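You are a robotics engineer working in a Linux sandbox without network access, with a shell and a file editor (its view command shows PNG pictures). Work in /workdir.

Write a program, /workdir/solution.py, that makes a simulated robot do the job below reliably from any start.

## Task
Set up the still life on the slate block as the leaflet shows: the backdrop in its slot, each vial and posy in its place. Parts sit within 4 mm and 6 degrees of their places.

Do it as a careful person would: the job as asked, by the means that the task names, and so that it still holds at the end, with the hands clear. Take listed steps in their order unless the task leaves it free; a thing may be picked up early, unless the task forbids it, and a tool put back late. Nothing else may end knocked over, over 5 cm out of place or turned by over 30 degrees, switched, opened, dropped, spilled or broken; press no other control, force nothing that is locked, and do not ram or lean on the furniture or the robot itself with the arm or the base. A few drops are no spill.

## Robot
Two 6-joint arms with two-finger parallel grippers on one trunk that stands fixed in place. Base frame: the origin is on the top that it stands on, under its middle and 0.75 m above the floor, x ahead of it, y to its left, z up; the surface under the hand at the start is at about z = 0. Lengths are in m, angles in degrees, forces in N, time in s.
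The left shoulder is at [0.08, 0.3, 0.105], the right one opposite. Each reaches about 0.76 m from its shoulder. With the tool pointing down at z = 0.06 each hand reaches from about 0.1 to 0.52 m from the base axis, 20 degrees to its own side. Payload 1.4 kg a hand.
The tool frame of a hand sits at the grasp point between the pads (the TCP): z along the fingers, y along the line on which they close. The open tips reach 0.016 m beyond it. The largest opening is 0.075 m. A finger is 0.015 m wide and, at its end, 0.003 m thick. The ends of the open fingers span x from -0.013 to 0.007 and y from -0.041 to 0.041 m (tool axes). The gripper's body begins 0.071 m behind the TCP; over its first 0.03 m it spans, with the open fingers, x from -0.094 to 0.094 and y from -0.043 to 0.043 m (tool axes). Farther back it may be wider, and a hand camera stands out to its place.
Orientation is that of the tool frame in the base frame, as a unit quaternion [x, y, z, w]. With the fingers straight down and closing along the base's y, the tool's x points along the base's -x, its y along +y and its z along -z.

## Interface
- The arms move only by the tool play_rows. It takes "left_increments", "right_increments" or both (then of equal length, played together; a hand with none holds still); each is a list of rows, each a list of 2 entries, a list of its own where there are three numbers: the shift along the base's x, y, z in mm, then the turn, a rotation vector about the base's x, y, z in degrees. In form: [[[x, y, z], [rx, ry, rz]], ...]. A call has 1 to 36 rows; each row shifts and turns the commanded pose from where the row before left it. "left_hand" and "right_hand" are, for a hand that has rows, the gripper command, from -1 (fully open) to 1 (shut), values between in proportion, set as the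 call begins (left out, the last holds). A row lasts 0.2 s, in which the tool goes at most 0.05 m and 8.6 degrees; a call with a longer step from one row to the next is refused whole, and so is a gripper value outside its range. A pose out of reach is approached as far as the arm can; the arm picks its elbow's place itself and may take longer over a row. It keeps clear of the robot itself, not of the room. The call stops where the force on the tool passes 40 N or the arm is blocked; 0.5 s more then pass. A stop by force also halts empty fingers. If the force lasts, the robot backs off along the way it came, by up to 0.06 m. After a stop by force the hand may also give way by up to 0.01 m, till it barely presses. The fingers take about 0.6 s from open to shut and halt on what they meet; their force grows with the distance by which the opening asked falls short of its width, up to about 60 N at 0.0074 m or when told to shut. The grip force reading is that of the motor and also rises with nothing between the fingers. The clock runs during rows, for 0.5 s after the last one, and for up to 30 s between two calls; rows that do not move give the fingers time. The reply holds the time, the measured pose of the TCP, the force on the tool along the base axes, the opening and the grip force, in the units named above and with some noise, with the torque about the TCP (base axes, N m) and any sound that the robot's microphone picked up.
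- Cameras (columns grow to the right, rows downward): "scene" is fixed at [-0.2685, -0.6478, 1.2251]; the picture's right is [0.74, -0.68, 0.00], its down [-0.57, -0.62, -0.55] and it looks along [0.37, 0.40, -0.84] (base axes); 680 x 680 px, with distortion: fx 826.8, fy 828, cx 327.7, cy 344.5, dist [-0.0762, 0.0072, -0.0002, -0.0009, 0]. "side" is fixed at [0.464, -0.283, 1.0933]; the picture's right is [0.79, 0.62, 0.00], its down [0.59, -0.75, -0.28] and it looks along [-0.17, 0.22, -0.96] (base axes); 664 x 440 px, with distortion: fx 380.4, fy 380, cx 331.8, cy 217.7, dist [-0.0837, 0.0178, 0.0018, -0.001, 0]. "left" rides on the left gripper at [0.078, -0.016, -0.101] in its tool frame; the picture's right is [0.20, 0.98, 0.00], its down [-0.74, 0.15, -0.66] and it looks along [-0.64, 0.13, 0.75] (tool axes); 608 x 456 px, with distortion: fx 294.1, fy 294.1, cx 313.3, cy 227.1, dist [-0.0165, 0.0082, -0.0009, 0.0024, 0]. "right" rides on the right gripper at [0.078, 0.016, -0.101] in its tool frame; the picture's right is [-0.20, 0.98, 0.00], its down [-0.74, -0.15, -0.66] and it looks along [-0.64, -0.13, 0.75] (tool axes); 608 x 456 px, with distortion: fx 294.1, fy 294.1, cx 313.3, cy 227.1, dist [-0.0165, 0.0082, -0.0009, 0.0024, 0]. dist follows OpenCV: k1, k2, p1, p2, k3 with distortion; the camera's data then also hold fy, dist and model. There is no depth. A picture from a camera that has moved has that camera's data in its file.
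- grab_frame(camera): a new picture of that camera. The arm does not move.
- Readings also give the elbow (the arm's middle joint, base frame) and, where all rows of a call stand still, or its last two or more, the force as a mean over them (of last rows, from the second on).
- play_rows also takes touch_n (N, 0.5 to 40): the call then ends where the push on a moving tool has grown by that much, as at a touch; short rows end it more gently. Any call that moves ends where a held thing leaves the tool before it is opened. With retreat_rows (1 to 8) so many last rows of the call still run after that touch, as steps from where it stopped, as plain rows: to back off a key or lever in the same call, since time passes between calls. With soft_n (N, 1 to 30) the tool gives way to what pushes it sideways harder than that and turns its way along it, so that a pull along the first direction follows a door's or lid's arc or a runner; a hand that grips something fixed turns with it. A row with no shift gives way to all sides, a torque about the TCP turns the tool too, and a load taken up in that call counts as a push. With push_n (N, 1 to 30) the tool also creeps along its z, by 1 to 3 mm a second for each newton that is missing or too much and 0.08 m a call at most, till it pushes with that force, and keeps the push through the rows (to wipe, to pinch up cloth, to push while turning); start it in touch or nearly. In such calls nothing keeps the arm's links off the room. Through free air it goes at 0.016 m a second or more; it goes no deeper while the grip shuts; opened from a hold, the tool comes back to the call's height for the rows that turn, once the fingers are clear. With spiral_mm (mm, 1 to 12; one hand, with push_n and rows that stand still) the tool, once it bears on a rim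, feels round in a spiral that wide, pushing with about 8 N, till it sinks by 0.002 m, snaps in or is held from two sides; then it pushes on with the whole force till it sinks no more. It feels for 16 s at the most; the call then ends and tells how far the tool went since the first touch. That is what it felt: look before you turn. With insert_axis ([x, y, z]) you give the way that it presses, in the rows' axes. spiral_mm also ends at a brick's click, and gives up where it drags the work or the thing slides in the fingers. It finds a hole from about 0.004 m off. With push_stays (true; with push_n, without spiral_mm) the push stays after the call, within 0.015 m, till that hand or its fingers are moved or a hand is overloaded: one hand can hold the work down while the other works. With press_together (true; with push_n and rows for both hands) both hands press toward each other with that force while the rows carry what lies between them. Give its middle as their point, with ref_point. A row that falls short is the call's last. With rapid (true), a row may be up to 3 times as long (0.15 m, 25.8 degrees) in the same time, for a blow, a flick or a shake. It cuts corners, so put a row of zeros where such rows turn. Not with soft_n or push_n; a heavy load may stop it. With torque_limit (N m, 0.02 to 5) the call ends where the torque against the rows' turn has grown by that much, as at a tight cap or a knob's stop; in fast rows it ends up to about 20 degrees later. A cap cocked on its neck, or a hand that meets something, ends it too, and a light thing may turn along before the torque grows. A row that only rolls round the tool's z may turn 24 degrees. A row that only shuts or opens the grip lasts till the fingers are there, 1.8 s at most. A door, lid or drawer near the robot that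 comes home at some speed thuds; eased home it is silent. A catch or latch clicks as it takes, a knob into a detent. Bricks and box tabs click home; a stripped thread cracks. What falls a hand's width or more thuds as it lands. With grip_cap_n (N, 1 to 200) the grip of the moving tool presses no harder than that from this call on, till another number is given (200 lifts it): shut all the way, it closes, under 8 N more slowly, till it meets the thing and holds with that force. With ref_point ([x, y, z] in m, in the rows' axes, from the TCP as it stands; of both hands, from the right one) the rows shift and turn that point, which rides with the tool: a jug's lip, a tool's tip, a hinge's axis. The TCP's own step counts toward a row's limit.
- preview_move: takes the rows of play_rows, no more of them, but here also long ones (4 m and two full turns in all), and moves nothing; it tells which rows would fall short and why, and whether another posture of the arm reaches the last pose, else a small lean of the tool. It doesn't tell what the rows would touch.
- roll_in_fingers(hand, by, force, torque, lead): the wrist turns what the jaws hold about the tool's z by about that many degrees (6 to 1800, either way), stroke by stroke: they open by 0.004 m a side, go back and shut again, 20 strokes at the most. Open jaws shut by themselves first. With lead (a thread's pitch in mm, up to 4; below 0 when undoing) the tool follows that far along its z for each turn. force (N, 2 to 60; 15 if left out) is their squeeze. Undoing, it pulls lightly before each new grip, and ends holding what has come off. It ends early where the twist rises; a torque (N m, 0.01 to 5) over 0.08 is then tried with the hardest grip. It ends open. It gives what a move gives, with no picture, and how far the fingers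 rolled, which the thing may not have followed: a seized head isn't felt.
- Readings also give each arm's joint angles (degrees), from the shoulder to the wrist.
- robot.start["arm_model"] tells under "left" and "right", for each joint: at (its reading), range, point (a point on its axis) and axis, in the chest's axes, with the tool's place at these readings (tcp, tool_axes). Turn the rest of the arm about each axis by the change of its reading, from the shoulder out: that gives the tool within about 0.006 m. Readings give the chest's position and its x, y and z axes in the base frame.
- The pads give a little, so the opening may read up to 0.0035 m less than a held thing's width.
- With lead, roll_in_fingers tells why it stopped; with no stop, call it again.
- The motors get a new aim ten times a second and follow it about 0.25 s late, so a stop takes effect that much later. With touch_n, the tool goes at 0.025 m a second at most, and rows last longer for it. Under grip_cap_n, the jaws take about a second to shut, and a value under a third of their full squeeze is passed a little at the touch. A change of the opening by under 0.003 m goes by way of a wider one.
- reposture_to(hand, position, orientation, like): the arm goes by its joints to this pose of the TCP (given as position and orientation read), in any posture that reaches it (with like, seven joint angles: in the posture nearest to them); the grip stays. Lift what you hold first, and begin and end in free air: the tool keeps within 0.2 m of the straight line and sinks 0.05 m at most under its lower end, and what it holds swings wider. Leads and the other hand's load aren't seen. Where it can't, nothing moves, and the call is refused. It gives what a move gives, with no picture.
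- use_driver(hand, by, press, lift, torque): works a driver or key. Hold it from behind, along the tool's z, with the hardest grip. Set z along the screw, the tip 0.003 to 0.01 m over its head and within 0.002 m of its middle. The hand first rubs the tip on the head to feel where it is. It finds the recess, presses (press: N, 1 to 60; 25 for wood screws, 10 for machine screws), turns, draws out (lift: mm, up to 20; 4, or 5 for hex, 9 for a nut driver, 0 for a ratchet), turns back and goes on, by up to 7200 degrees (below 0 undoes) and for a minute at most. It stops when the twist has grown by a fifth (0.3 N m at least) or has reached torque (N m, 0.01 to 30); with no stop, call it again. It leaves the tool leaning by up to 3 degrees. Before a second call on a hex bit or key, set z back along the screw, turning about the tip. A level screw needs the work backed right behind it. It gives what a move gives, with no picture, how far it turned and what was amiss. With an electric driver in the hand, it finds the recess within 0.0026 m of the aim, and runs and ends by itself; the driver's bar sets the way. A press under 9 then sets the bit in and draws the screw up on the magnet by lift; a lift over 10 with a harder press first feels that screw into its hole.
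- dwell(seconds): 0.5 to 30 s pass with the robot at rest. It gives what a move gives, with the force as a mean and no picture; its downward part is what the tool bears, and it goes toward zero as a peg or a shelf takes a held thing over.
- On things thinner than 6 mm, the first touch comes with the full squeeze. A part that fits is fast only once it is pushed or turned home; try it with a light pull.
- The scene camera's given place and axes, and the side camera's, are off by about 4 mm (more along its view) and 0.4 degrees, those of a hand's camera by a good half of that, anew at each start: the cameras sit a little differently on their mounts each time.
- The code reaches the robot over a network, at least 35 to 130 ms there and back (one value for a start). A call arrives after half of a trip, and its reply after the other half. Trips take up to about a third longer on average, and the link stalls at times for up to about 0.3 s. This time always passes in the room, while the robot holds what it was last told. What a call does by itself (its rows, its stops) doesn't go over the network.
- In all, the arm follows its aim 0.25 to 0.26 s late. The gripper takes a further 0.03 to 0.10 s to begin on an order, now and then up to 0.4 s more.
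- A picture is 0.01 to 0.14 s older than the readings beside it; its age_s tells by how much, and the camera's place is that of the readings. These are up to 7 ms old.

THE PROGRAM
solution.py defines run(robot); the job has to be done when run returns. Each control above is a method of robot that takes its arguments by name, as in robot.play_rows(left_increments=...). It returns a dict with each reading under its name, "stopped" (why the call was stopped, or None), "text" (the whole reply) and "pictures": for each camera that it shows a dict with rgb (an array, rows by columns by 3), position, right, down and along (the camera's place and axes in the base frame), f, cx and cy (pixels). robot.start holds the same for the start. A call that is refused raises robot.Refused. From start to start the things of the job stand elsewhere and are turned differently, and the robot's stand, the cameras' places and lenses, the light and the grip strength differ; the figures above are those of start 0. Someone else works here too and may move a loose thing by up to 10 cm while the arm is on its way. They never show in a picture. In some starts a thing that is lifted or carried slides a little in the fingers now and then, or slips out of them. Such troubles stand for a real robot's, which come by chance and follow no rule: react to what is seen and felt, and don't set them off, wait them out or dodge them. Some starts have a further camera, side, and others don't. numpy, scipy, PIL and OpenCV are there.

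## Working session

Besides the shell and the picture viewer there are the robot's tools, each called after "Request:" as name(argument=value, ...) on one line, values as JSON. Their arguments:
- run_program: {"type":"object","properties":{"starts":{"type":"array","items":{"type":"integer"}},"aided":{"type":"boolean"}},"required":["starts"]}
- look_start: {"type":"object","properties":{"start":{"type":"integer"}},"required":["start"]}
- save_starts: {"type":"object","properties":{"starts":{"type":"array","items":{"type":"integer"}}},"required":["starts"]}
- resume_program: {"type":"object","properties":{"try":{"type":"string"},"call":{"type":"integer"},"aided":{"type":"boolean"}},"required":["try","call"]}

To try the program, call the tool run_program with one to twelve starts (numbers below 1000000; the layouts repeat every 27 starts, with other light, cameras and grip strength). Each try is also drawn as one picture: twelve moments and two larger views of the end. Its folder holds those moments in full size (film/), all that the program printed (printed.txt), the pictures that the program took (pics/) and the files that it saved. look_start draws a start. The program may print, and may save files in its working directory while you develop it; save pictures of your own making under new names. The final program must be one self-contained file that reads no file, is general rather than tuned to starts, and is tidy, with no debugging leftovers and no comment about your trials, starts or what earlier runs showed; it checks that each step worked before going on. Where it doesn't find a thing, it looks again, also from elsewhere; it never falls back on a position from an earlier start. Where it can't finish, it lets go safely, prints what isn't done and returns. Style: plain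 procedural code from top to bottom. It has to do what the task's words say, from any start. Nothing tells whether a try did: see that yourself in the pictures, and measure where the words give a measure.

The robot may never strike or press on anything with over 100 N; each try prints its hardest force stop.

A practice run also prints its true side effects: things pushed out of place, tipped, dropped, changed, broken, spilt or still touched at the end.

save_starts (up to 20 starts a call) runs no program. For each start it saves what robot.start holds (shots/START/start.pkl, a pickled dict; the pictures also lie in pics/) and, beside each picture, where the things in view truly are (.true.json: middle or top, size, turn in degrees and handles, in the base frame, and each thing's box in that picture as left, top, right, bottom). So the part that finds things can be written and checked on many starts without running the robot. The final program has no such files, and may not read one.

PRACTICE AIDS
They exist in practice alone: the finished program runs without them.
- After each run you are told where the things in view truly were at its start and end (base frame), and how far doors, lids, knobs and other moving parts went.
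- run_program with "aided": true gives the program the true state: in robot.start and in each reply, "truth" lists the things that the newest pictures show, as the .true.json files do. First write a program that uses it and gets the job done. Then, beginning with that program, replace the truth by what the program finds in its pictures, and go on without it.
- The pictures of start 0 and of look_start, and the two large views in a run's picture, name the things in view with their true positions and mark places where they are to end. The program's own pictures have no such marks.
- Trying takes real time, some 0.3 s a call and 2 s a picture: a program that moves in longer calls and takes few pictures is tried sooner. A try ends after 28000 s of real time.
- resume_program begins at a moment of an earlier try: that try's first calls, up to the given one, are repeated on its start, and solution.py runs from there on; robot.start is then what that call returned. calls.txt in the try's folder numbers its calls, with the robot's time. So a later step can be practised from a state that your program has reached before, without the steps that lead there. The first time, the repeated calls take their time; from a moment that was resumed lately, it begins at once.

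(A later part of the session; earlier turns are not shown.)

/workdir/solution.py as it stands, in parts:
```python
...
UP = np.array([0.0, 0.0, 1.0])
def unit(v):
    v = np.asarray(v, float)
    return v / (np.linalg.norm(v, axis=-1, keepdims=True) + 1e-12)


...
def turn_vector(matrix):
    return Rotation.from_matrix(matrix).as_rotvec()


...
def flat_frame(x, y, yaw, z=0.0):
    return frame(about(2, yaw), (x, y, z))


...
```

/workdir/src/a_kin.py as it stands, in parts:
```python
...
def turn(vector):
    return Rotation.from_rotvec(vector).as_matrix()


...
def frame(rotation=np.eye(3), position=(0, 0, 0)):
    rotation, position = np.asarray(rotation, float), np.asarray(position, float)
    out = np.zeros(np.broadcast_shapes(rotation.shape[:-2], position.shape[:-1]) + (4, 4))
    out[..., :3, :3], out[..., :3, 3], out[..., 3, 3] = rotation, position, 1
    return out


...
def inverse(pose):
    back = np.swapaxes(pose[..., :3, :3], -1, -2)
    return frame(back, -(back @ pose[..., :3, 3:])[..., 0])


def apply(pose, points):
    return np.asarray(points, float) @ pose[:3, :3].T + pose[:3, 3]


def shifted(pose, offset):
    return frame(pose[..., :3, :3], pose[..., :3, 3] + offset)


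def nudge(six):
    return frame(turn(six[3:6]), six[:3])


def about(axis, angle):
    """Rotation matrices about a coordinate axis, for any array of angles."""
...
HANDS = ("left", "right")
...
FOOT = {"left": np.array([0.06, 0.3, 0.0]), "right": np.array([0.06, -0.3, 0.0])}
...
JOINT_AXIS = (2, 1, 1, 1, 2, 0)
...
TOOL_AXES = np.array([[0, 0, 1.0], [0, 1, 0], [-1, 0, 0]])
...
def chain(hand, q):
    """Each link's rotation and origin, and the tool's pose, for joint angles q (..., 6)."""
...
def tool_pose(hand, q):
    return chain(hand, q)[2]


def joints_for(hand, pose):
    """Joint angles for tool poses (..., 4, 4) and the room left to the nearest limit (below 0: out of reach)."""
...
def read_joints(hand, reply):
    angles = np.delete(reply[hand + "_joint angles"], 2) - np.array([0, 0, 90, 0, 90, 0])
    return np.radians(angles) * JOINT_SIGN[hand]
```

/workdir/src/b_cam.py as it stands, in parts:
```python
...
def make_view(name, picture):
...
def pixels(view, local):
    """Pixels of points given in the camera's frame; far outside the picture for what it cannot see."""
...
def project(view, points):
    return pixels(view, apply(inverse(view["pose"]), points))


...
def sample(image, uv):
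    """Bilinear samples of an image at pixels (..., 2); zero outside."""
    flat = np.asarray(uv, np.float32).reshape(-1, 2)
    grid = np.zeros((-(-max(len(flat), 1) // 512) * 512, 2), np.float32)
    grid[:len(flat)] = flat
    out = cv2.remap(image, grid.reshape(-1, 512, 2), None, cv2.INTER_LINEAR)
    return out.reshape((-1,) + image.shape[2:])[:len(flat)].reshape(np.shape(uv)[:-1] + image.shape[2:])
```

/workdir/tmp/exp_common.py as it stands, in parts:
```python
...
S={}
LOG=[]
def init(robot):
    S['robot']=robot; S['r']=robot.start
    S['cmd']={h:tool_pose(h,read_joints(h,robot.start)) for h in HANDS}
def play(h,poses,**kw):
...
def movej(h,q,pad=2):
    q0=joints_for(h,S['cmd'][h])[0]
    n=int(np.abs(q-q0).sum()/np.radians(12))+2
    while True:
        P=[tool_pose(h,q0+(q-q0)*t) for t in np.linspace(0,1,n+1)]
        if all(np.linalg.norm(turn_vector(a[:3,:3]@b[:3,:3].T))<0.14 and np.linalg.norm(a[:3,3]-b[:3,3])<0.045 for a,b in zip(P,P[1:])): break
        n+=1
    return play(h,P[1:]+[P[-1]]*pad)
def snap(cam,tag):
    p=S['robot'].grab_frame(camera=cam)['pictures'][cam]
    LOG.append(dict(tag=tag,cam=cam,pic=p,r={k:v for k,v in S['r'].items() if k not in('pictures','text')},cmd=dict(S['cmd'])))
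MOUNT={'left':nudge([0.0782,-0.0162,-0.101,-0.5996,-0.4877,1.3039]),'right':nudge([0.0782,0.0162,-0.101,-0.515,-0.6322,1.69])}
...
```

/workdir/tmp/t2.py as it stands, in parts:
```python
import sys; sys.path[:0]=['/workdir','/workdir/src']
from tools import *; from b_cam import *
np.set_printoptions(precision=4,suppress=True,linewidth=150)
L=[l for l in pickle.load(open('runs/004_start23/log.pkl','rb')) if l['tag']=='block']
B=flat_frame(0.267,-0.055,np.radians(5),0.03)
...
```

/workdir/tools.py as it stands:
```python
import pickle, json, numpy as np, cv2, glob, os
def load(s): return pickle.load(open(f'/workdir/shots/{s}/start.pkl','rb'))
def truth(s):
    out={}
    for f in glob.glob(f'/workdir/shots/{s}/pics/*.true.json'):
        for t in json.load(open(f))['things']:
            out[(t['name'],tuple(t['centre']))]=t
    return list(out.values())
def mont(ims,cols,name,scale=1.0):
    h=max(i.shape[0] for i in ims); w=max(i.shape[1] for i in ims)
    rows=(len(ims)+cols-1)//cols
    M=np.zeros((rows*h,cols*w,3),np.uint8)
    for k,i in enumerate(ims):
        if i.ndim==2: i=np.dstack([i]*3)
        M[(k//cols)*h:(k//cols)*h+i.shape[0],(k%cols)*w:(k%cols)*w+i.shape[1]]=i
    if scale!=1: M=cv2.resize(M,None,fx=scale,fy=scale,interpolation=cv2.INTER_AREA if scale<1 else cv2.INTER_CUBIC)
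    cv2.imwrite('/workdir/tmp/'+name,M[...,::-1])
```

View /workdir/tmp/a.png

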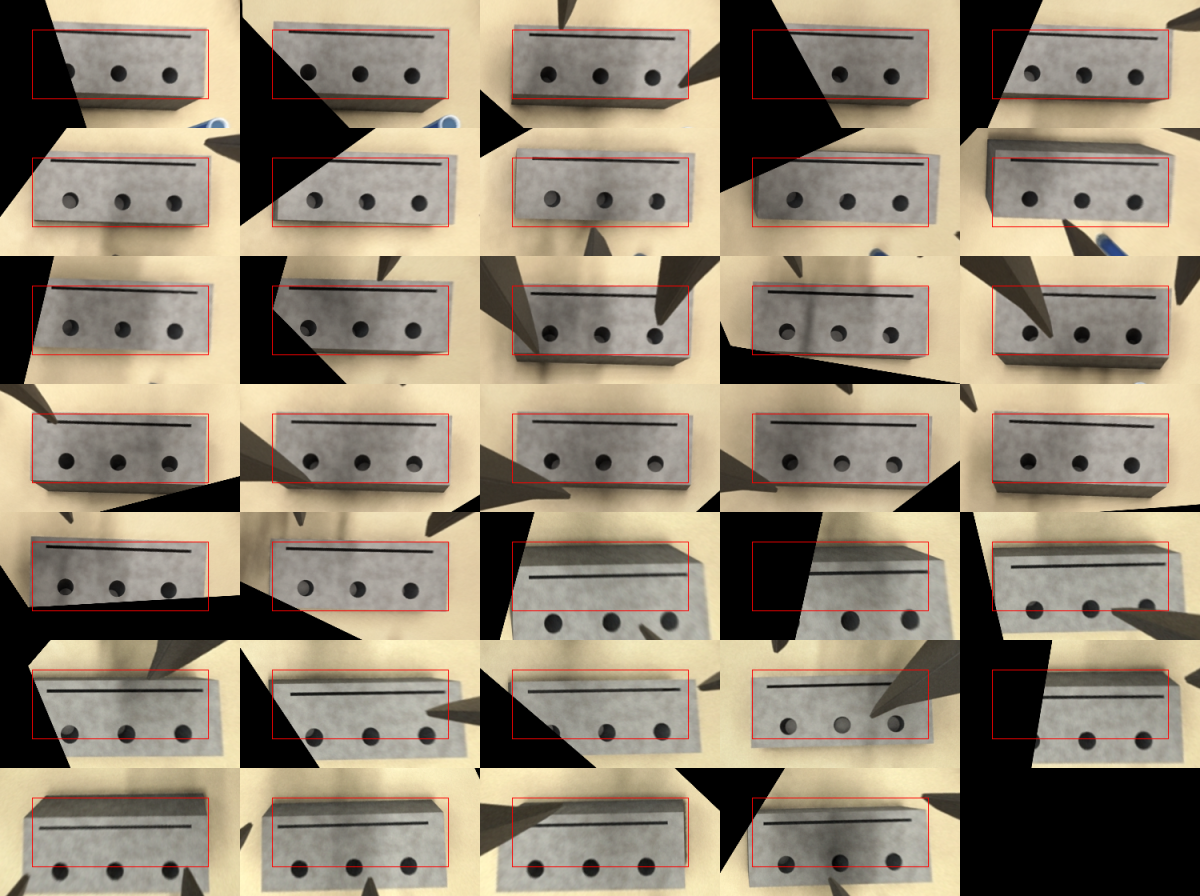

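```bash
cd /workdir; cat src/a_kin.py tmp/exp_common.py > solution.py; cat >> solution.py <<'EOF'
def run(robot):
    init(robot); rng=np.random.default_rng(0)
    home=np.radians([0,-50,40,50,0,0])
    for h in HANDS:
        q=joints_for(h,S['cmd'][h])[0]; hq=home.copy(); hq[0]=q[0]; movej(h,hq); movej(h,home)
    q=joints_for('left',frame(about(2,-1.1)@about(1,0.35)@TOOL_AXES,[0.28,0.0,0.3])); movej('left',q[0])
    for roll in (-90,-45,0,45,90):
        R=about(2,0.35)@about(1,0.0)@about(0,np.radians(roll))@TOOL_AXES
        q=joints_for('right',frame(R,np.array([0.48,-0.13,0.3])+0.044*R[:,0])); movej('right',q[0])
        snap('left','grip')
    play('right',[S['cmd']['right']]*5,right_hand=0.5)
    for roll in (90,0,-90):
        R=about(2,0.35)@about(1,0.0)@about(0,np.radians(roll))@TOOL_AXES
        q=joints_for('right',frame(R,np.array([0.48,-0.13,0.3])+0.044*R[:,0])); movej('right',q[0])
        snap('left','grip')
    for h in HANDS:
        movej(h,home)
        movej(h,np.radians([0,5,5,85,0,0]))
        for g in (-1,0,0.5,0.95):
            play(h,[S['cmd'][h]]*5,**{h+'_hand':g}); snap(h,'finger')
    pickle.dump(LOG,open('log.pkl','wb'))
EOF
```

```text
(no output)
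```

Request:
run_program(starts=[23], aided=true)

```text
start 23: the program ran to its end; ended at 69 s after 42 calls; force stops 0; side effects: none; picture: runs/005_start23/film.png
truly, at the start (base frame, m): slate block middle [0.267, -0.055, 0.015], turned 5.0 degrees; backdrop board middle [0.493, 0.079, 0.116], turned -64.0 degrees; short glass vial middle [0.365, 0.127, 0.028], turned 52.0 degrees; pink dried posy middle [0.327, -0.432, 0.02], turned -69.0 degrees; medium glass vial middle [0.341, -0.152, 0.036], turned -113.0 degrees; yellow dried posy middle [0.261, -0.457, 0.02], turned -69.0 degrees; tall glass vial middle [0.285, 0.186, 0.044], turned -84.0 degrees; teal dried posy middle [0.392, -0.407, 0.02], turned -69.0 degrees; stem rest middle [0.3, -0.362, 0.007], turned -69.0 degrees; slotted block middle [0.494, 0.08, 0.013], turned -64.0 degrees; clear pane middle [0.276, 0.663, 0.095], turned -90.0 degrees; slotted block middle [0.277, 0.663, 0.013], turned -90.0 degrees; still life leaflet middle [0.622, -0.25, 0.133], turned -87.0 degrees
truly, at the end (base frame, m): slate block middle [0.267, -0.055, 0.015], turned 5.0 degrees; backdrop board middle [0.493, 0.079, 0.116], turned -64.0 degrees; short glass vial middle [0.365, 0.127, 0.028], turned 52.0 degrees; pink dried posy middle [0.327, -0.432, 0.02], turned -69.0 degrees; medium glass vial middle [0.341, -0.152, 0.036], turned -113.0 degrees; yellow dried posy middle [0.261, -0.457, 0.02], turned -69.0 degrees; tall glass vial middle [0.285, 0.186, 0.044], turned -84.0 degrees; teal dried posy middle [0.392, -0.407, 0.02], turned -69.0 degrees; stem rest middle [0.3, -0.362, 0.007], turned -69.0 degrees; slotted block middle [0.494, 0.08, 0.013], turned -64.0 degrees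; still life leaflet middle [0.622, -0.25, 0.133], turned -87.0 degrees; clear pane middle [0.276, 0.663, 0.095], turned -90.0 degrees; slotted block middle [0.277, 0.663, 0.013], turned -90.0 degrees
```

```bash
cd /workdir; python3 -c "
from tools import *
L=pickle.load(open(sorted(glob.glob('runs/*/log.pkl'))[-1],'rb'))
g=[(255*(l['pic']['rgb'][:300]/255.)**0.7).astype(np.uint8) for l in L if l['tag']=='grip']
mont(g,3,'a.png',1)
"
```

```text
(no output)
```

View /workdir/tmp/a.png

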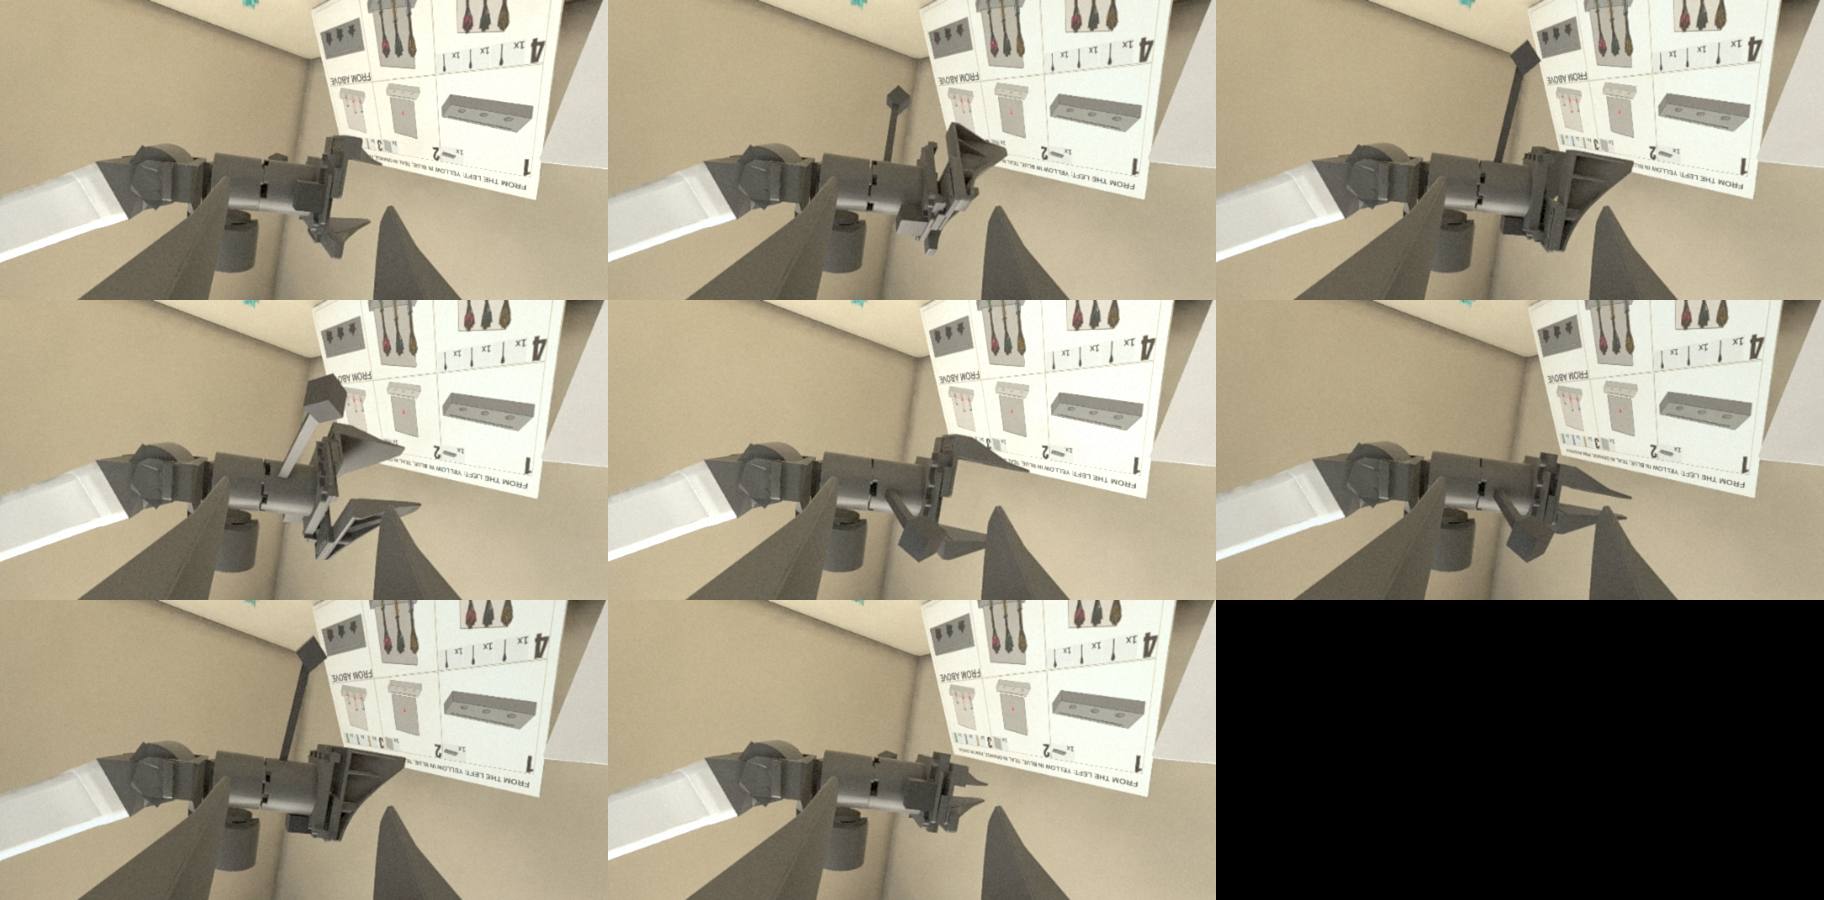

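```bash
cd /workdir; cat > tmp/t3.py <<'EOF'
import sys; sys.path[:0]=['/workdir','/workdir/src']
from tools import *; from b_cam import *
np.set_printoptions(precision=4,suppress=True,linewidth=150)
A=pickle.load(open('runs/005_start23/log.pkl','rb'))
L=[l for l in A if l['tag']=='grip']
V=[make_view('left',l['pic']) for l in L]; Q=[read_joints('right',l['r']) for l in L]
cube=[0.078,0.016,-0.101]; tp=[0,0.039,0.015]; tm=[0,-0.039,0.015]
obs=[(2,'c',(309,57)),(2,tp,(417,163)),(1,'c',(290,99)),(1,tp,(399,150)),(3,'c',(325,97)),(3,tm,(405,149)),(3,tp,(420,207)),(4,'c',(313,238)),(4,tm,(421,171)),(0,tp,(381,164)),(0,tm,(370,220)),(5,[0,-0.011,0.015],(415,197)),(5,[0,0.011,0.015],(411,218))]
def Tq(i,x): return tool_pose('right',Q[i]+[0,0,0,0,0,x[7]])
def res(x):
    c=np.array(cube)-x[6]*MOUNT['right'][:3,2]
    return np.concatenate([pixels(V[i],apply(inverse(V[i]['pose']@nudge(x))@Tq(i,x),c if p=='c' else p))-uv for i,p,uv in obs]+[[x[7]*100]])
r=least_squares(res,np.zeros(8)); x=r.x
for i,v in enumerate(V): v['pose']=inverse(Tq(i,x))@v['pose']@nudge(x)
if __name__=='__main__':
    print(x,np.abs(r.fun).max())
    ims=[]
    def rect(v,ax,val):
        a,z=np.meshgrid(np.arange(-130,110,0.4)*.001,np.arange(-290,30,0.4)*.001,indexing='ij')
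        G=np.stack([a,a*0+val,z] if ax==0 else [a*0+val,a,z],-1)
        im=(255*(sample(v['rgb'],project(v,G))/255.)**0.6).astype(np.uint8).copy()
        for k in range(-120,110,20): cv2.line(im,(0,int((k+130)*2.5)),(800,int((k+130)*2.5)),(0,120,255),1); cv2.putText(im,str(k),(0,int((k+130)*2.5)),0,0.5,(255,0,0),1)
        for k in range(-280,30,20): cv2.line(im,(int((k+290)*2.5),0),(int((k+290)*2.5),600),(0,120,255),1); cv2.putText(im,str(k),(int((k+290)*2.5),12),0,0.45,(255,0,0),1)
        print(v['pose'][:3,3]); return im
    mont([rect(V[6],0,0.02),rect(V[4],1,-0.005),rect(V[5],1,-0.005),rect(V[7],1,-0.075)],2,'a.png')
EOF
python3 tmp/t3.py
```

```text
[ 0.0157  0.0054  0.0079  0.0886 -0.0136  0.0503  0.0073 -0.0001] 1.8226019989250801
[-0.0005  0.3125 -0.1562]
[ 0.2699 -0.038  -0.1567]
[ 0.2691 -0.0398 -0.1561]
[-0.3562  0.0436 -0.156 ]
```

View /workdir/tmp/a.png

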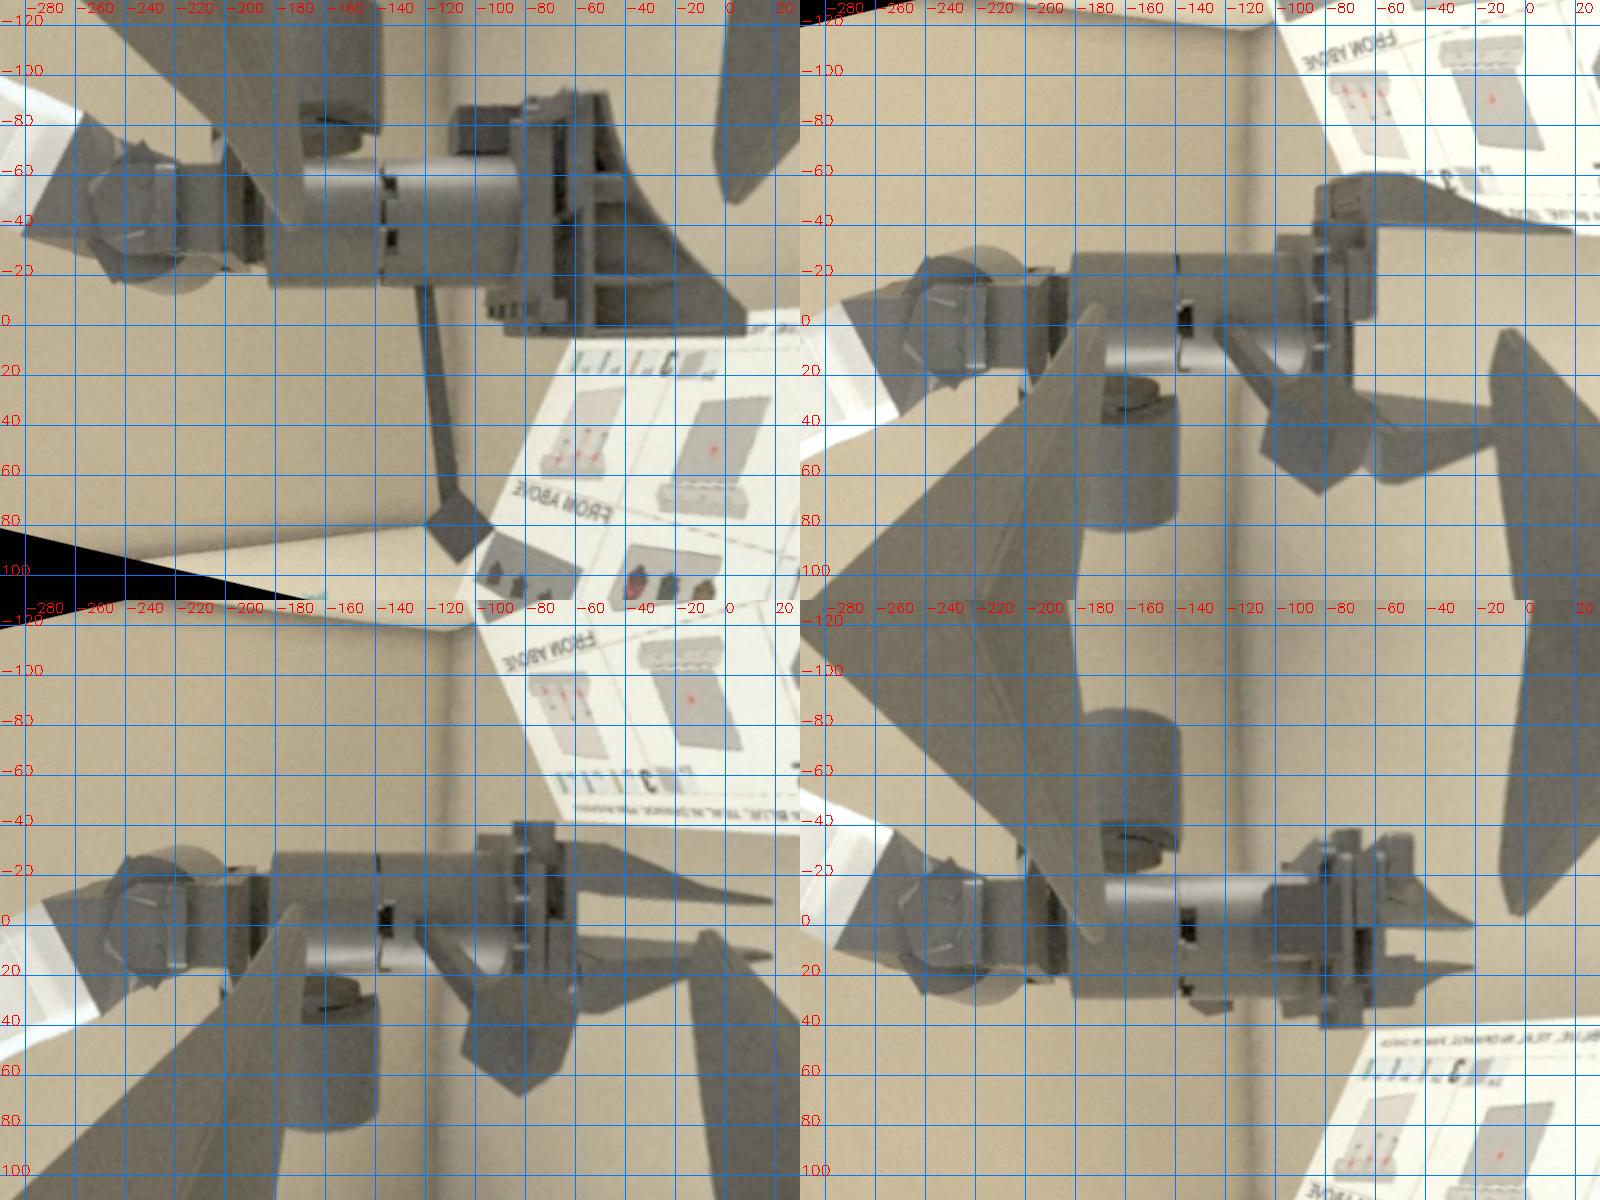

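```bash
cd /workdir
cat > tmp/t4.py <<'EOF'
import sys; sys.path[:0]=['/workdir','/workdir/src']
from tools import *; from b_cam import *
np.set_printoptions(precision=4,suppress=True,linewidth=170)
def box(x,y,z): return np.array([(a,b,c) for a in x for b in y for c in z],float)
def gripper_mask(v,w):
    m=np.zeros(v['rgb'].shape[:2],np.uint8); Mi=inverse(MOUNT[v['name']])
    parts=[box((-90,4),(-43,43),(-100,-66))*.001]
    for s in (-1,1):
        F=np.array([(3,0,16),(-3,0,16),(3,3,16),(-3,3,16),(4,0,-60),(4,24,-42),(4,24,-70),(-60,0,-40),(-92,0,-50),(-92,0,-70)],float)
        for P in (F,box((-92,4),(0,24),(-85,-55))):
            P=P*.001; P[:,1]=s*(P[:,1]+w/2); parts.append(P)
    parts.append(box((-20,4),(-w*500,-w*500+40),(-70,-58))*.001)
    for P in parts: cv2.fillConvexPoly(m,cv2.convexHull(pixels(v,apply(Mi,P)).astype(np.int32)),1)
    return cv2.dilate(m,np.ones((17,17),np.uint8))
G0=np.array([0.065,-0.015,0.0106,0.033,0.0905,0.002,0.11,0.043])
def edges(g,eye):
    P=[];N=[];T=[];K=[]
    a=np.arange(24)*np.pi/12; n=np.c_[np.cos(a),np.sin(a),0*a]
    for i in(-1,0,1):
        P.append([i*g[0],g[1],0.03]+g[2]*n);N.append(n);T.append(np.cross(UP,n));K+=[0]*24
    def line(a,b,n,c,k):
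        t=np.linspace(0.04,0.96,c)[:,None] if c>1 else np.array([[0.5]]); P.append(np.array(a)*(1-t)+np.array(b)*t);N.append(np.tile(n,(c,1)));T.append(np.tile(unit(np.subtract(b,a)),(c,1)));K.extend([k]*c)
    for s in(-1,1):
        line([-g[4],g[3]+s*g[5],.03],[g[4],g[3]+s*g[5],.03],[0,s,0],24,1)
        for j in range(3): line([s*g[4],g[3]-.001,.03],[s*g[4],g[3]+.001,.03],[s,0,0],1,2)
        line([-.11,s*g[7],.03],[.11,s*g[7],.03],[0,s*(-1 if s*eye[1]>.043 else 1),0],24,3 if abs(s*eye[1]-.06)>0.02 else 9)
        line([s*g[6],-.043,.03],[s*g[6],.043,.03],[s*(-1 if s*eye[0]>.11 else 1),0,0],12,3 if abs(s*eye[0]-.127)>0.02 else 9)
    return np.vstack(P),np.vstack(N),np.vstack(T),np.array(K)
def find(v,M,P,N,T,reach):
    uv=pixels(v,apply(M,P)); t=unit(pixels(v,apply(M,P+T*1e-4))-uv); n=np.c_[-t[:,1],t[:,0]]
    n*=np.sign(((pixels(v,apply(M,P+N*1e-4))-uv)*n).sum(1))[:,None]
    s=np.arange(-reach-1,reach+1.01,0.5); pts=uv[:,None]+n[:,None]*s[None,:,None]
    pr=sum(sample(v['grey'],pts+k*t[:,None]) for k in(-1,0,1))/3
    ok=sample(v['free'],pts).min(1)>0.99
    d=pr[:,2:]-pr[:,:-2]; s=s[1:-1]
    pk=(d[:,1:-1]>=d[:,:-2])&(d[:,1:-1]>d[:,2:])
    i=np.argmax(pk*d[:,1:-1]*np.exp(-(s[1:-1]/reach)**2),1)+1; r=np.arange(len(i))
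    a,b,c=d[r,i-1],d[r,i],d[r,i+1]; off=s[i]+0.25*(a-c)/np.minimum(a-2*b+c,-1e-6)
    ok&=pk[r,i-1]&(b>5)
    return uv+n*off[:,None],n,ok
B=flat_frame(0.267,-0.055,np.radians(5))
def coarse(v):
    gx,gy=np.meshgrid(np.arange(-90,90)*.002,np.arange(-60,60)*.002)
    uv=project(v,apply(B,np.stack([gx,gy,0*gx+.03],-1))); im=sample(v['grey'],uv); fr=cv2.erode(sample(v['free'],uv),np.ones((5,5)))
    im=cv2.GaussianBlur(np.log(im+10),(0,0),0.8); g=np.dstack([cv2.Sobel(im,-1,1,0),cv2.Sobel(im,-1,0,1)]); g=g/(np.linalg.norm(g,axis=2,keepdims=True)+0.4)*fr[...,None]
    P,N,T,K=edges(G0,apply(inverse(B),v['pose'][:3,3])); best=(-1,)
    for sc in(0.95,1,1.05,1.1):
      for a in np.radians(np.arange(-6,7,2)):
        t=np.zeros((70,130,2),np.float32); p=np.round(P@about(2,a).T*sc/.002).astype(int); t[p[:,1]+35,p[:,0]+65]=(N@about(2,a).T)[:,:2]
        r=cv2.matchTemplate(g,t,cv2.TM_CCORR); y,x=np.unravel_index(r.argmax(),r.shape)
        best=max(best,(r.max(),sc,a,(x+65-90)*.002,(y+35-60)*.002))
    _,sc,a,x,y=best; M=inverse(v['pose'])@B@flat_frame(x,y,a,0.03); M[:3,3]/=sc
    return M@flat_frame(0,0,0,-.03)
if __name__=='__main__':
  L=[l for l in pickle.load(open('runs/004_start23/log.pkl','rb')) if l['tag']=='block']
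  V=[]
  for l in L:
    v=make_view(l['cam'],l['pic']); v['grey']=cv2.GaussianBlur(v['rgb'].astype(np.float32).mean(2),(0,0),0.7); v['free']=1-gripper_mask(v,.075).astype(np.float32); v['M']=coarse(v); V.append(v)
  g=G0.copy()
  for reach in (8,6,4,3,2,2,2,2):
    J=[];Rr=[]
    for v in V:
        eye=inverse(v['M'])[:3,3]; P,N,T,K=edges(g,eye); uv,n,ok=find(v,v['M'],P,N,T,reach); ok&=K<9
        f=lambda x,P=P:((pixels(v,apply(v['M']@nudge(x),P[ok]))-uv[ok])*n[ok]).sum(1)
        r=least_squares(f,np.zeros(6),loss='cauchy',f_scale=reach/5); w=1/np.sqrt(1+(r.fun/0.4)**2)
        Jg=np.array([(f(r.x,edges(g+e*1e-5,eye)[0])-r.fun)/1e-5 for e in np.eye(8)]).T*w[:,None]
        Jp=np.array([(f(r.x+e*1e-5)-r.fun)/1e-5 for e in np.eye(6)]).T*w[:,None]
        J.append(Jg-Jp@np.linalg.lstsq(Jp,Jg)[0]);Rr.append(r.fun*w); v['M']=v['M']@nudge(r.x); v['st']=(ok.sum(),np.median(np.abs(r.fun))); v['H']=Jp.T@Jp
    J=np.vstack(J)[:,1:]; g[1:]-=np.linalg.lstsq(J,np.concatenate(Rr))[0]; print(g*1000)
  out=[]
  for v,l in zip(V,L):
    E=B@inverse(v['M'])@inverse(MOUNT[v['name']]); Tr=v['read']@inverse(MOUNT[v['name']]); q=joints_for(v['name'],Tr)[0]
    print(v['name'],v['st'][0],round(v['st'][1],2),np.degrees(q).round(),((E[:3,3]-Tr[:3,3])*1000).round(1),np.degrees(turn_vector(E[:3,:3]@Tr[:3,:3].T)).round(1))
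    out.append(dict(hand=v['name'],q=q,M=v['M'],H=v['H'],qc=joints_for(v['name'],l['cmd'][v['name']])[0],qr=read_joints(v['name'],l['r'])))
  pickle.dump(out,open('tmp/cal23.pkl','wb'))
EOF
python3 tmp/t4.py
```

```text
[ 65.     -17.4842  10.0508  31.4226  90.6973   1.7996 109.9474  43.0845]
[ 65.     -17.9262  10.0346  30.9915  90.8032   1.7865 109.9542  42.9732]
[ 65.     -17.9963  10.0943  30.9869  90.8111   1.7866 109.9497  43.0183]
[ 65.     -18.0022  10.1092  30.9907  90.7969   1.7881 109.9495  43.028 ]
[ 65.     -18.0064  10.1119  30.9855  90.7971   1.7885 109.9511  43.025 ]
[ 65.     -18.0066  10.1119  30.9849  90.7939   1.7887 109.9507  43.0248]
[ 65.     -18.0073  10.1129  30.9856  90.7958   1.7887 109.9515  43.0259]
[ 65.     -18.0067  10.113   30.9854  90.7954   1.789  109.9521  43.0261]
right 158 0.06 [ 25. -24.  33.  52.  35. -12.] [ 1.9 -5.4 -1.3] [-0.3 -1.1  1.2]
right 182 0.06 [ 35. -23.  28.  54.  13. -25.] [ 1.7 -4.2  0.1] [-0.6 -0.5  1.6]
right 171 0.06 [ 49. -11.  18.  69.  -1. -16.] [ 2.2 -3.6  0.5] [-0.5  0.1  1.8]
right 138 0.06 [ 33.  -6.   6.  70.  20. -13.] [ 0.7 -4.1 -0.6] [-0.2 -0.7  1.9]
right 165 0.06 [ 23. -18.  21.  70.  19.  31.] [-2.7 -5.  -1. ] [-0.3 -0.6  1.9]
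right 157 0.06 [23. -9. 18. 69. 26. 48.] [-2.9 -6.  -1.4] [-0.2 -0.9  1.4]
right 141 0.06 [ 31. -36.  33.  65.   9.  69.] [-5.3 -5.9 -2.5] [-0.9 -0.6  1.6]
right 153 0.05 [ 39. -25.  30.  53.  10.  87.] [-5.1 -6.1 -4.1] [-1.4 -0.8  1.5]
right 160 0.08 [ 64. -15.  17.  76. -21. 108.] [-5.3 -6.8 -2.3] [-1.4  0.3  1.7]
right 195 0.05 [ 74.   9.   2.  74. -23.  96.] [-2.7 -7.3 -2. ] [-1.7  0.4  1.5]
right 161 0.06 [54. -1.  1. 79. -4. 49.] [-2.1 -6.2 -1.2] [-1.  -0.1  2. ]
right 176 0.06 [ 65.  -4.  19.  60. -29.   6.] [ 1.9 -4.5  0.6] [-1.5  0.5  1.6]
right 143 0.07 [ 62.  -4.  15.  76. -15. -40.] [1.4 1.2 0.1] [-0.8  0.7  1.9]
right 173 0.11 [ 61.   7.   6.  66.  -8. -36.] [ 2.  -0.1  0.2] [-1.1  0.4  2.1]
right 158 0.08 [ 41.   0.   6.  76.   1. -63.] [1.3 1.4 0.9] [-0.4  0.4  2. ]
right 184 0.06 [ 42.   4.   8.  71.  18. -78.] [3.4 0.1 1.2] [-0.2 -0.1  1.6]
right 171 0.04 [ 50.  -5.   9.  76.  -4. -88.] [0.3 2.2 0.4] [-0.8  0.6  1.7]
right 173 0.05 [ 52.  -4.   7.  76.  -7. -98.] [-0.8  2.9  0.5] [-1.   0.7  1.7]
right 188 0.05 [ 63.  -4.  12.  76. -11. -82.] [0.4 2.9 0.3] [-1.1  0.8  1.7]
right 198 0.06 [ 52. -16.  18.  71.   9. -57.] [1.5 0.2 1. ] [-0.6 -0.1  2.1]
right 164 0.12 [ 65. -12.  31.  42.  -8. -42.] [ 3.1 -1.6  0.3] [-1.3 -0.2  1.9]
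right 155 0.07 [ 73.  20.  -9.  83. -20.  -7.] [ 4.  -1.  -0.4] [-0.9  0.8  1.5]
left 170 0.07 [-53. -10.  25.  49.   0. -27.] [ 2.1 11.3 -9.4] [ 3.2 -0.  -0.8]
left 134 0.07 [-57.  -3.  25.  32.  10. -28.] [  3.3  10.6 -11.9] [ 3.3 -0.1 -0.6]
left 141 0.07 [-45.  -7.  25.  49. -19. -56.] [ -1.5   6.9 -10. ] [ 2.9 -0.  -1. ]
left 156 0.07 [-46.  -7.  31.  26. -18. -70.] [  1.1   5.  -14.2] [ 3.   0.  -0.1]
left 160 0.06 [-56. -15.  29.  49.  -1. -82.] [  0.9   7.9 -12.4] [ 3.  -0.3 -0.7]
left 128 0.08 [ -61.  -10.   20.   57.    8. -101.] [  1.4   6.9 -10.8] [ 3.4 -0.4 -0.8]
left 131 0.1 [ -42.   20.   -5.   73.  -29. -106.] [-2.3  2.1 -6.5] [ 2.8  0.  -1.4]
left 141 0.08 [-32.   1.  11.  53. -35. -20.] [ -2.    4.8 -10.5] [ 2.6  0.7 -0.7]
left 170 0.1 [-38.  19. -14.  84. -26.  60.] [ 5.9  8.5 -6.5] [ 2.2  0.9 -1.4]
left 182 0.09 [-63.  14.  -9.  79.  -5.  46.] [ 9.1 11.2 -5. ] [ 3.   0.  -1.3]
left 155 0.09 [-51.  10.  -1.  66.  -9.  85.] [ 6.8  7.2 -7.7] [ 3.1  0.5 -1.3]
left 173 0.08 [-64.  27. -22.  81.  10. -27.] [ 4.5 12.1 -4.3] [ 3.1 -0.2 -1.3]
```

```bash
cd /workdir; cat > tmp/t5.py <<'EOF'
import sys; sys.path[:0]=['/workdir','/workdir/src']
from tools import *; from b_cam import *
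np.set_printoptions(precision=2,suppress=True,linewidth=170)
D=pickle.load(open('tmp/cal23.pkl','rb'))
def grav(h,q):
    R,P,T=chain(h,q)
    ms=[(1,1.47,P[1]+R[1]@[0,0,0.13]),(2,0.98,P[2]+R[2]@[0.12,0,0.054]),(3,0.47,P[3]+R[3]@[0.06,0,0.054]),(4,0.4,P[4]+R[4]@[0.0,0,0.004]),(5,0.7,P[5]+R[5]@[0.075,0,0])]
    return np.array([sum(np.cross(c-P[j],[0,0,-9.81*m])@R[j][:,JOINT_AXIS[j]] for k,m,c in ms if k>=j) for j in range(6)])
for i,d in enumerate(D):
    d['g']=grav(d['hand'],d['q']); d['dir']=np.sign(d['q']-(D[i-1]['q'] if i not in(0,22) else np.radians([0,-50,40,50,0,0])))
def run(use,show=False):
    def un(x,h): return x[3:].reshape(2,-1)[HANDS.index(h)]
    sig=np.r_[[0.001,0.001,0.01],np.tile(np.r_[[.03]*6,[.002]*3,[.004]*3,np.array([0,.003,.003,.02,.02,.02])*use[0],np.ones(6)*.01*use[1],np.ones(6)*.01*use[2],np.r_[[.003]*3,[.01]*3]*use[3],np.ones(15)*.001*use[4],np.ones(3)*.03*use[5]],2)]
    def err(z,d):
        x=z*sig;p=un(x,d['hand']); q=d['q']+p[:6]+p[12:18]*d['g']+p[18:24]*np.tanh(d['g']/0.05)+p[24:30]*d['dir']
        R,P,T=chain(d['hand'],q); T=shifted(T,sum(R[k]@p[36+3*k:39+3*k] for k in range(5)))
        F=frame(position=FOOT[d['hand']]); C=F@nudge(p[30:36])@inverse(F)@T@frame(turn(p[51:54]))@MOUNT[d['hand']]@nudge(p[6:12])
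        M=inverse(C)@flat_frame(.267+x[0],-.055+x[1],np.radians(5)+x[2]); E=inverse(d['M'])@M
        return np.r_[E[:3,3],turn_vector(E[:3,:3])]
    r=least_squares(lambda z:np.r_[np.concatenate([err(z,d)/[.0005,.0005,.0005,.002,.002,.002] for d in D]),z],np.zeros(len(sig)),max_nfev=4)
    E=np.array([err(r.x,d) for d in D])*[1e3,1e3,1e3,57.3,57.3,57.3]; print(use,E.std(0),round(r.cost))
    if show:
      for h in HANDS:
        p=un(r.x*sig,h); print(h,'off',np.degrees(p[:6]),'mount',p[6:9]*1e3,np.degrees(p[9:12]),'\n comp',np.degrees(p[12:18]),'gsign',np.degrees(p[18:24]),'dir',np.degrees(p[24:30]),'\n base',p[30:33]*1e3,np.degrees(p[33:36]),p[36:51]*1e3,np.degrees(p[51:]))
run([0,0,0,0,0,0],1);run([1,0,0,0,0,0],1);run([1,1,0,0,0,0]);run([1,0,1,0,0,0]);run([1,1,1,0,0,0],1);run([1,1,1,1,1,1],1)
EOF
python3 tmp/t5.py
```

```text
[0, 0, 0, 0, 0, 0] [0.85 0.78 0.67 0.15 0.11 0.14] 211
left off [0.58 0.62 0.17 1.89 1.46 1.23] mount [ 2.35 -3.85 -1.05] [-0.17 -0.07 -0.11] 
 comp [-0.  0.  0. -0.  0.  0.] gsign [-0. -0.  0.  0. -0.  0.] dir [ 0.  0. -0. -0. -0.  0.] 
 base [-0.  0.  0.] [ 0.  0. -0.] [-0.  0.  0. -0. -0.  0. -0.  0. -0. -0. -0. -0. -0. -0. -0.] [0. 0. 0.]
right off [ 0.37  0.4   0.08  0.21  0.21 -2.5 ] mount [-3.    1.97 -0.57] [-0.19  0.07  0.11] 
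 comp [0. 0. 0. 0. 0. 0.] gsign [0. 0. 0. 0. 0. 0.] dir [0. 0. 0. 0. 0. 0.] 
 base [0. 0. 0.] [0. 0. 0.] [0. 0. 0. 0. 0. 0. 0. 0. 0. 0. 0. 0. 0. 0. 0.] [0. 0. 0.]
[1, 0, 0, 0, 0, 0] [0.78 0.67 0.57 0.15 0.1  0.15] 181
left off [ 0.43  0.8  -1.31  2.08  1.52  1.19] mount [ 2.51 -4.79 -0.06] [-0.17 -0.13 -0.17] 
 comp [-0.   -0.01  0.17  0.23 -0.03 -0.  ] gsign [-0. -0.  0. -0. -0.  0.] dir [-0.  0. -0.  0. -0. -0.] 
 base [ 0. -0. -0.] [ 0.  0. -0.] [-0.  0.  0.  0.  0.  0. -0. -0.  0. -0.  0.  0. -0. -0.  0.] [-0.  0. -0.]
right off [ 0.29 -0.17  0.33  0.18  0.2  -2.49] mount [-2.99  1.47  0.09] [-0.2   0.07  0.12] 
 comp [-0.    0.06 -0.04  0.41  0.5   0.  ] gsign [0. 0. 0. 0. 0. 0.] dir [0. 0. 0. 0. 0. 0.] 
 base [0. 0. 0.] [0. 0. 0.] [0. 0. 0. 0. 0. 0. 0. 0. 0. 0. 0. 0. 0. 0. 0.] [0. 0. 0.]
[1, 1, 0, 0, 0, 0] [0.78 0.66 0.57 0.15 0.09 0.15] 179
[1, 0, 1, 0, 0, 0] [0.5  0.47 0.58 0.12 0.07 0.08] 105
[1, 1, 1, 0, 0, 0] [0.49 0.45 0.57 0.12 0.06 0.08] 103
left off [ 0.44  0.94 -0.79  1.85  1.47  1.27] mount [ 2.45 -4.12 -0.78] [-0.2  -0.11 -0.15] 
 comp [-0.   -0.03  0.11  0.   -0.43  0.  ] gsign [-0.    0.1  -0.09  0.21  0.11  0.  ] dir [-0.15 -0.03 -0.01 -0.08 -0.04 -0.03] 
 base [0. 0. 0.] [ 0. -0.  0.] [ 0.  0.  0.  0. -0.  0.  0.  0. -0. -0. -0. -0. -0. -0. -0.] [ 0. -0. -0.]
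right off [ 0.34 -0.05  0.08  0.15  0.17 -2.44] mount [-3.14  1.28  0.11] [-0.2   0.08  0.13] 
 comp [ 0.    0.06 -0.01  0.36  0.24 -0.  ] gsign [-0.   -0.01  0.01  0.09  0.    0.  ] dir [-0.17 -0.03 -0.02 -0.04 -0.1  -0.07] 
 base [0. 0. 0.] [0. 0. 0.] [0. 0. 0. 0. 0. 0. 0. 0. 0. 0. 0. 0. 0. 0. 0.] [0. 0. 0.]
[1, 1, 1, 1, 1, 1] [0.31 0.28 0.23 0.09 0.05 0.04] 44
left off [0.05 0.09 0.24 2.07 1.15 1.03] mount [ 2.25 -2.74 -1.5 ] [0.08 0.06 0.  ] 
 comp [ 0.    0.01 -0.03  0.16  0.07 -0.  ] gsign [-0.    0.01  0.03  0.23  0.08  0.  ] dir [-0.15 -0.04 -0.01 -0.07 -0.03 -0.01] 
 base [ 5.8  -1.57 -2.88] [ 0.22 -0.3   0.  ] [ 0.32  0.01 -0.32 -0.01  0.01  0.58  0.14  0.01  0.18  0.17  0.01 -0.01  0.17 -0.58 -0.01] [ 0.17 -0.33  0.11]
right off [ 0.22  0.04 -0.25  0.61  0.57 -1.96] mount [-3.05  1.78  0.01] [-0.06 -0.09 -0.  ] 
 comp [-0.    0.04 -0.01  0.43  0.71  0.  ] gsign [ 0.    0.   -0.03  0.16  0.03  0.  ] dir [-0.17 -0.04 -0.03 -0.03 -0.08 -0.05] 
 base [ 2.53 -1.67 -2.46] [-0.21 -0.58  0.02] [ 0.02 -0.12 -0.27  0.02 -0.12  0.08  0.36 -0.12  0.16  0.2  -0.12 -0.21 -0.29  0.42 -0.21] [-0.2  -0.23 -0.11]
```

```bash
cd /workdir
cat > tmp/t6.py <<'EOF'
import sys; sys.path[:0]=['/workdir','/workdir/src']
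from tools import *; from b_cam import *
A=pickle.load(open('runs/004_start23/log.pkl','rb'))
L=[l for l in A if l['tag']=='block']; D=pickle.load(open('tmp/cal23.pkl','rb'))
ims=[]
a=np.linspace(0,2*np.pi,40); ring=np.c_[np.cos(a),np.sin(a),0*a]
def crop(v,c,pts,R=32,S=6):
    u=project(v,c).round().astype(int); im=cv2.resize(cv2.getRectSubPix(v['rgb'],(2*R+1,2*R+1),tuple(map(float,u))),None,fx=S,fy=S,interpolation=cv2.INTER_CUBIC)
    for P,col in pts:
        for p in (project(v,P)-u+R+0.5)*S: cv2.circle(im,tuple(p.astype(int)),1,col,-1)
    return im
for i,hx in ((21,0),(18,0.065)):
    v=make_view('right',L[i]['pic']); v['pose']=inverse(D[i]['M']); c=np.array([hx,-.018,.03])
    ims.append(crop(v,c,[(c+ring*.01015-[0,0,d],col) for d,col in((0.012,(255,0,0)),(0.016,(0,255,0)),(0.02,(0,100,255)))]))
B=flat_frame(0.267,-0.055,np.radians(5))
for i,c in ((12,[.341,-.152,.072]),(0,[.341,-.152,.072])):
    v=make_view('right',L[i]['pic']); v['pose']=B@inverse(D[i]['M']); c=np.array(c)
    ims.append(crop(v,c,[(c+ring*r,(255,0,0)) for r in(.01,.008)]))
mont(ims,4,'a.png'); top=cv2.imread('tmp/a.png')[...,::-1]
l=[l for l in A if l['tag']=='posy'][0]; v=make_view('right',l['pic']); q=read_joints('right',l['r'])
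v['pose']=tool_pose('right',q+np.radians([0.37,0.4,0.08,0.21,0.21,-2.5]))@MOUNT['right']@nudge(np.r_[-.003,.00197,-.00057,np.radians([-.19,.07,.11])])
gx,gy=np.meshgrid(np.arange(-130,130,1/6)*.001,np.arange(-35,35,1/6)*.001)
im=sample(v['rgb'],project(v,apply(flat_frame(.327,-.432,np.radians(-69),.02),np.stack([gx,gy,0*gx],-1)))).copy()
for k in range(0,220,10): cv2.line(im,((k+25)*6,0),((k+25)*6,420),(0,120,255),1); cv2.putText(im,str(k),((k+25)*6,12),0,0.45,(255,0,0),1)
for k in (-20,-10,-5,5,10,20): cv2.line(im,(0,(k+35)*6),(1600,(k+35)*6),(0,120,255),1)
mont([top,im],1,'a.png')
EOF
python3 tmp/t6.py
```

```text
(no output)
```

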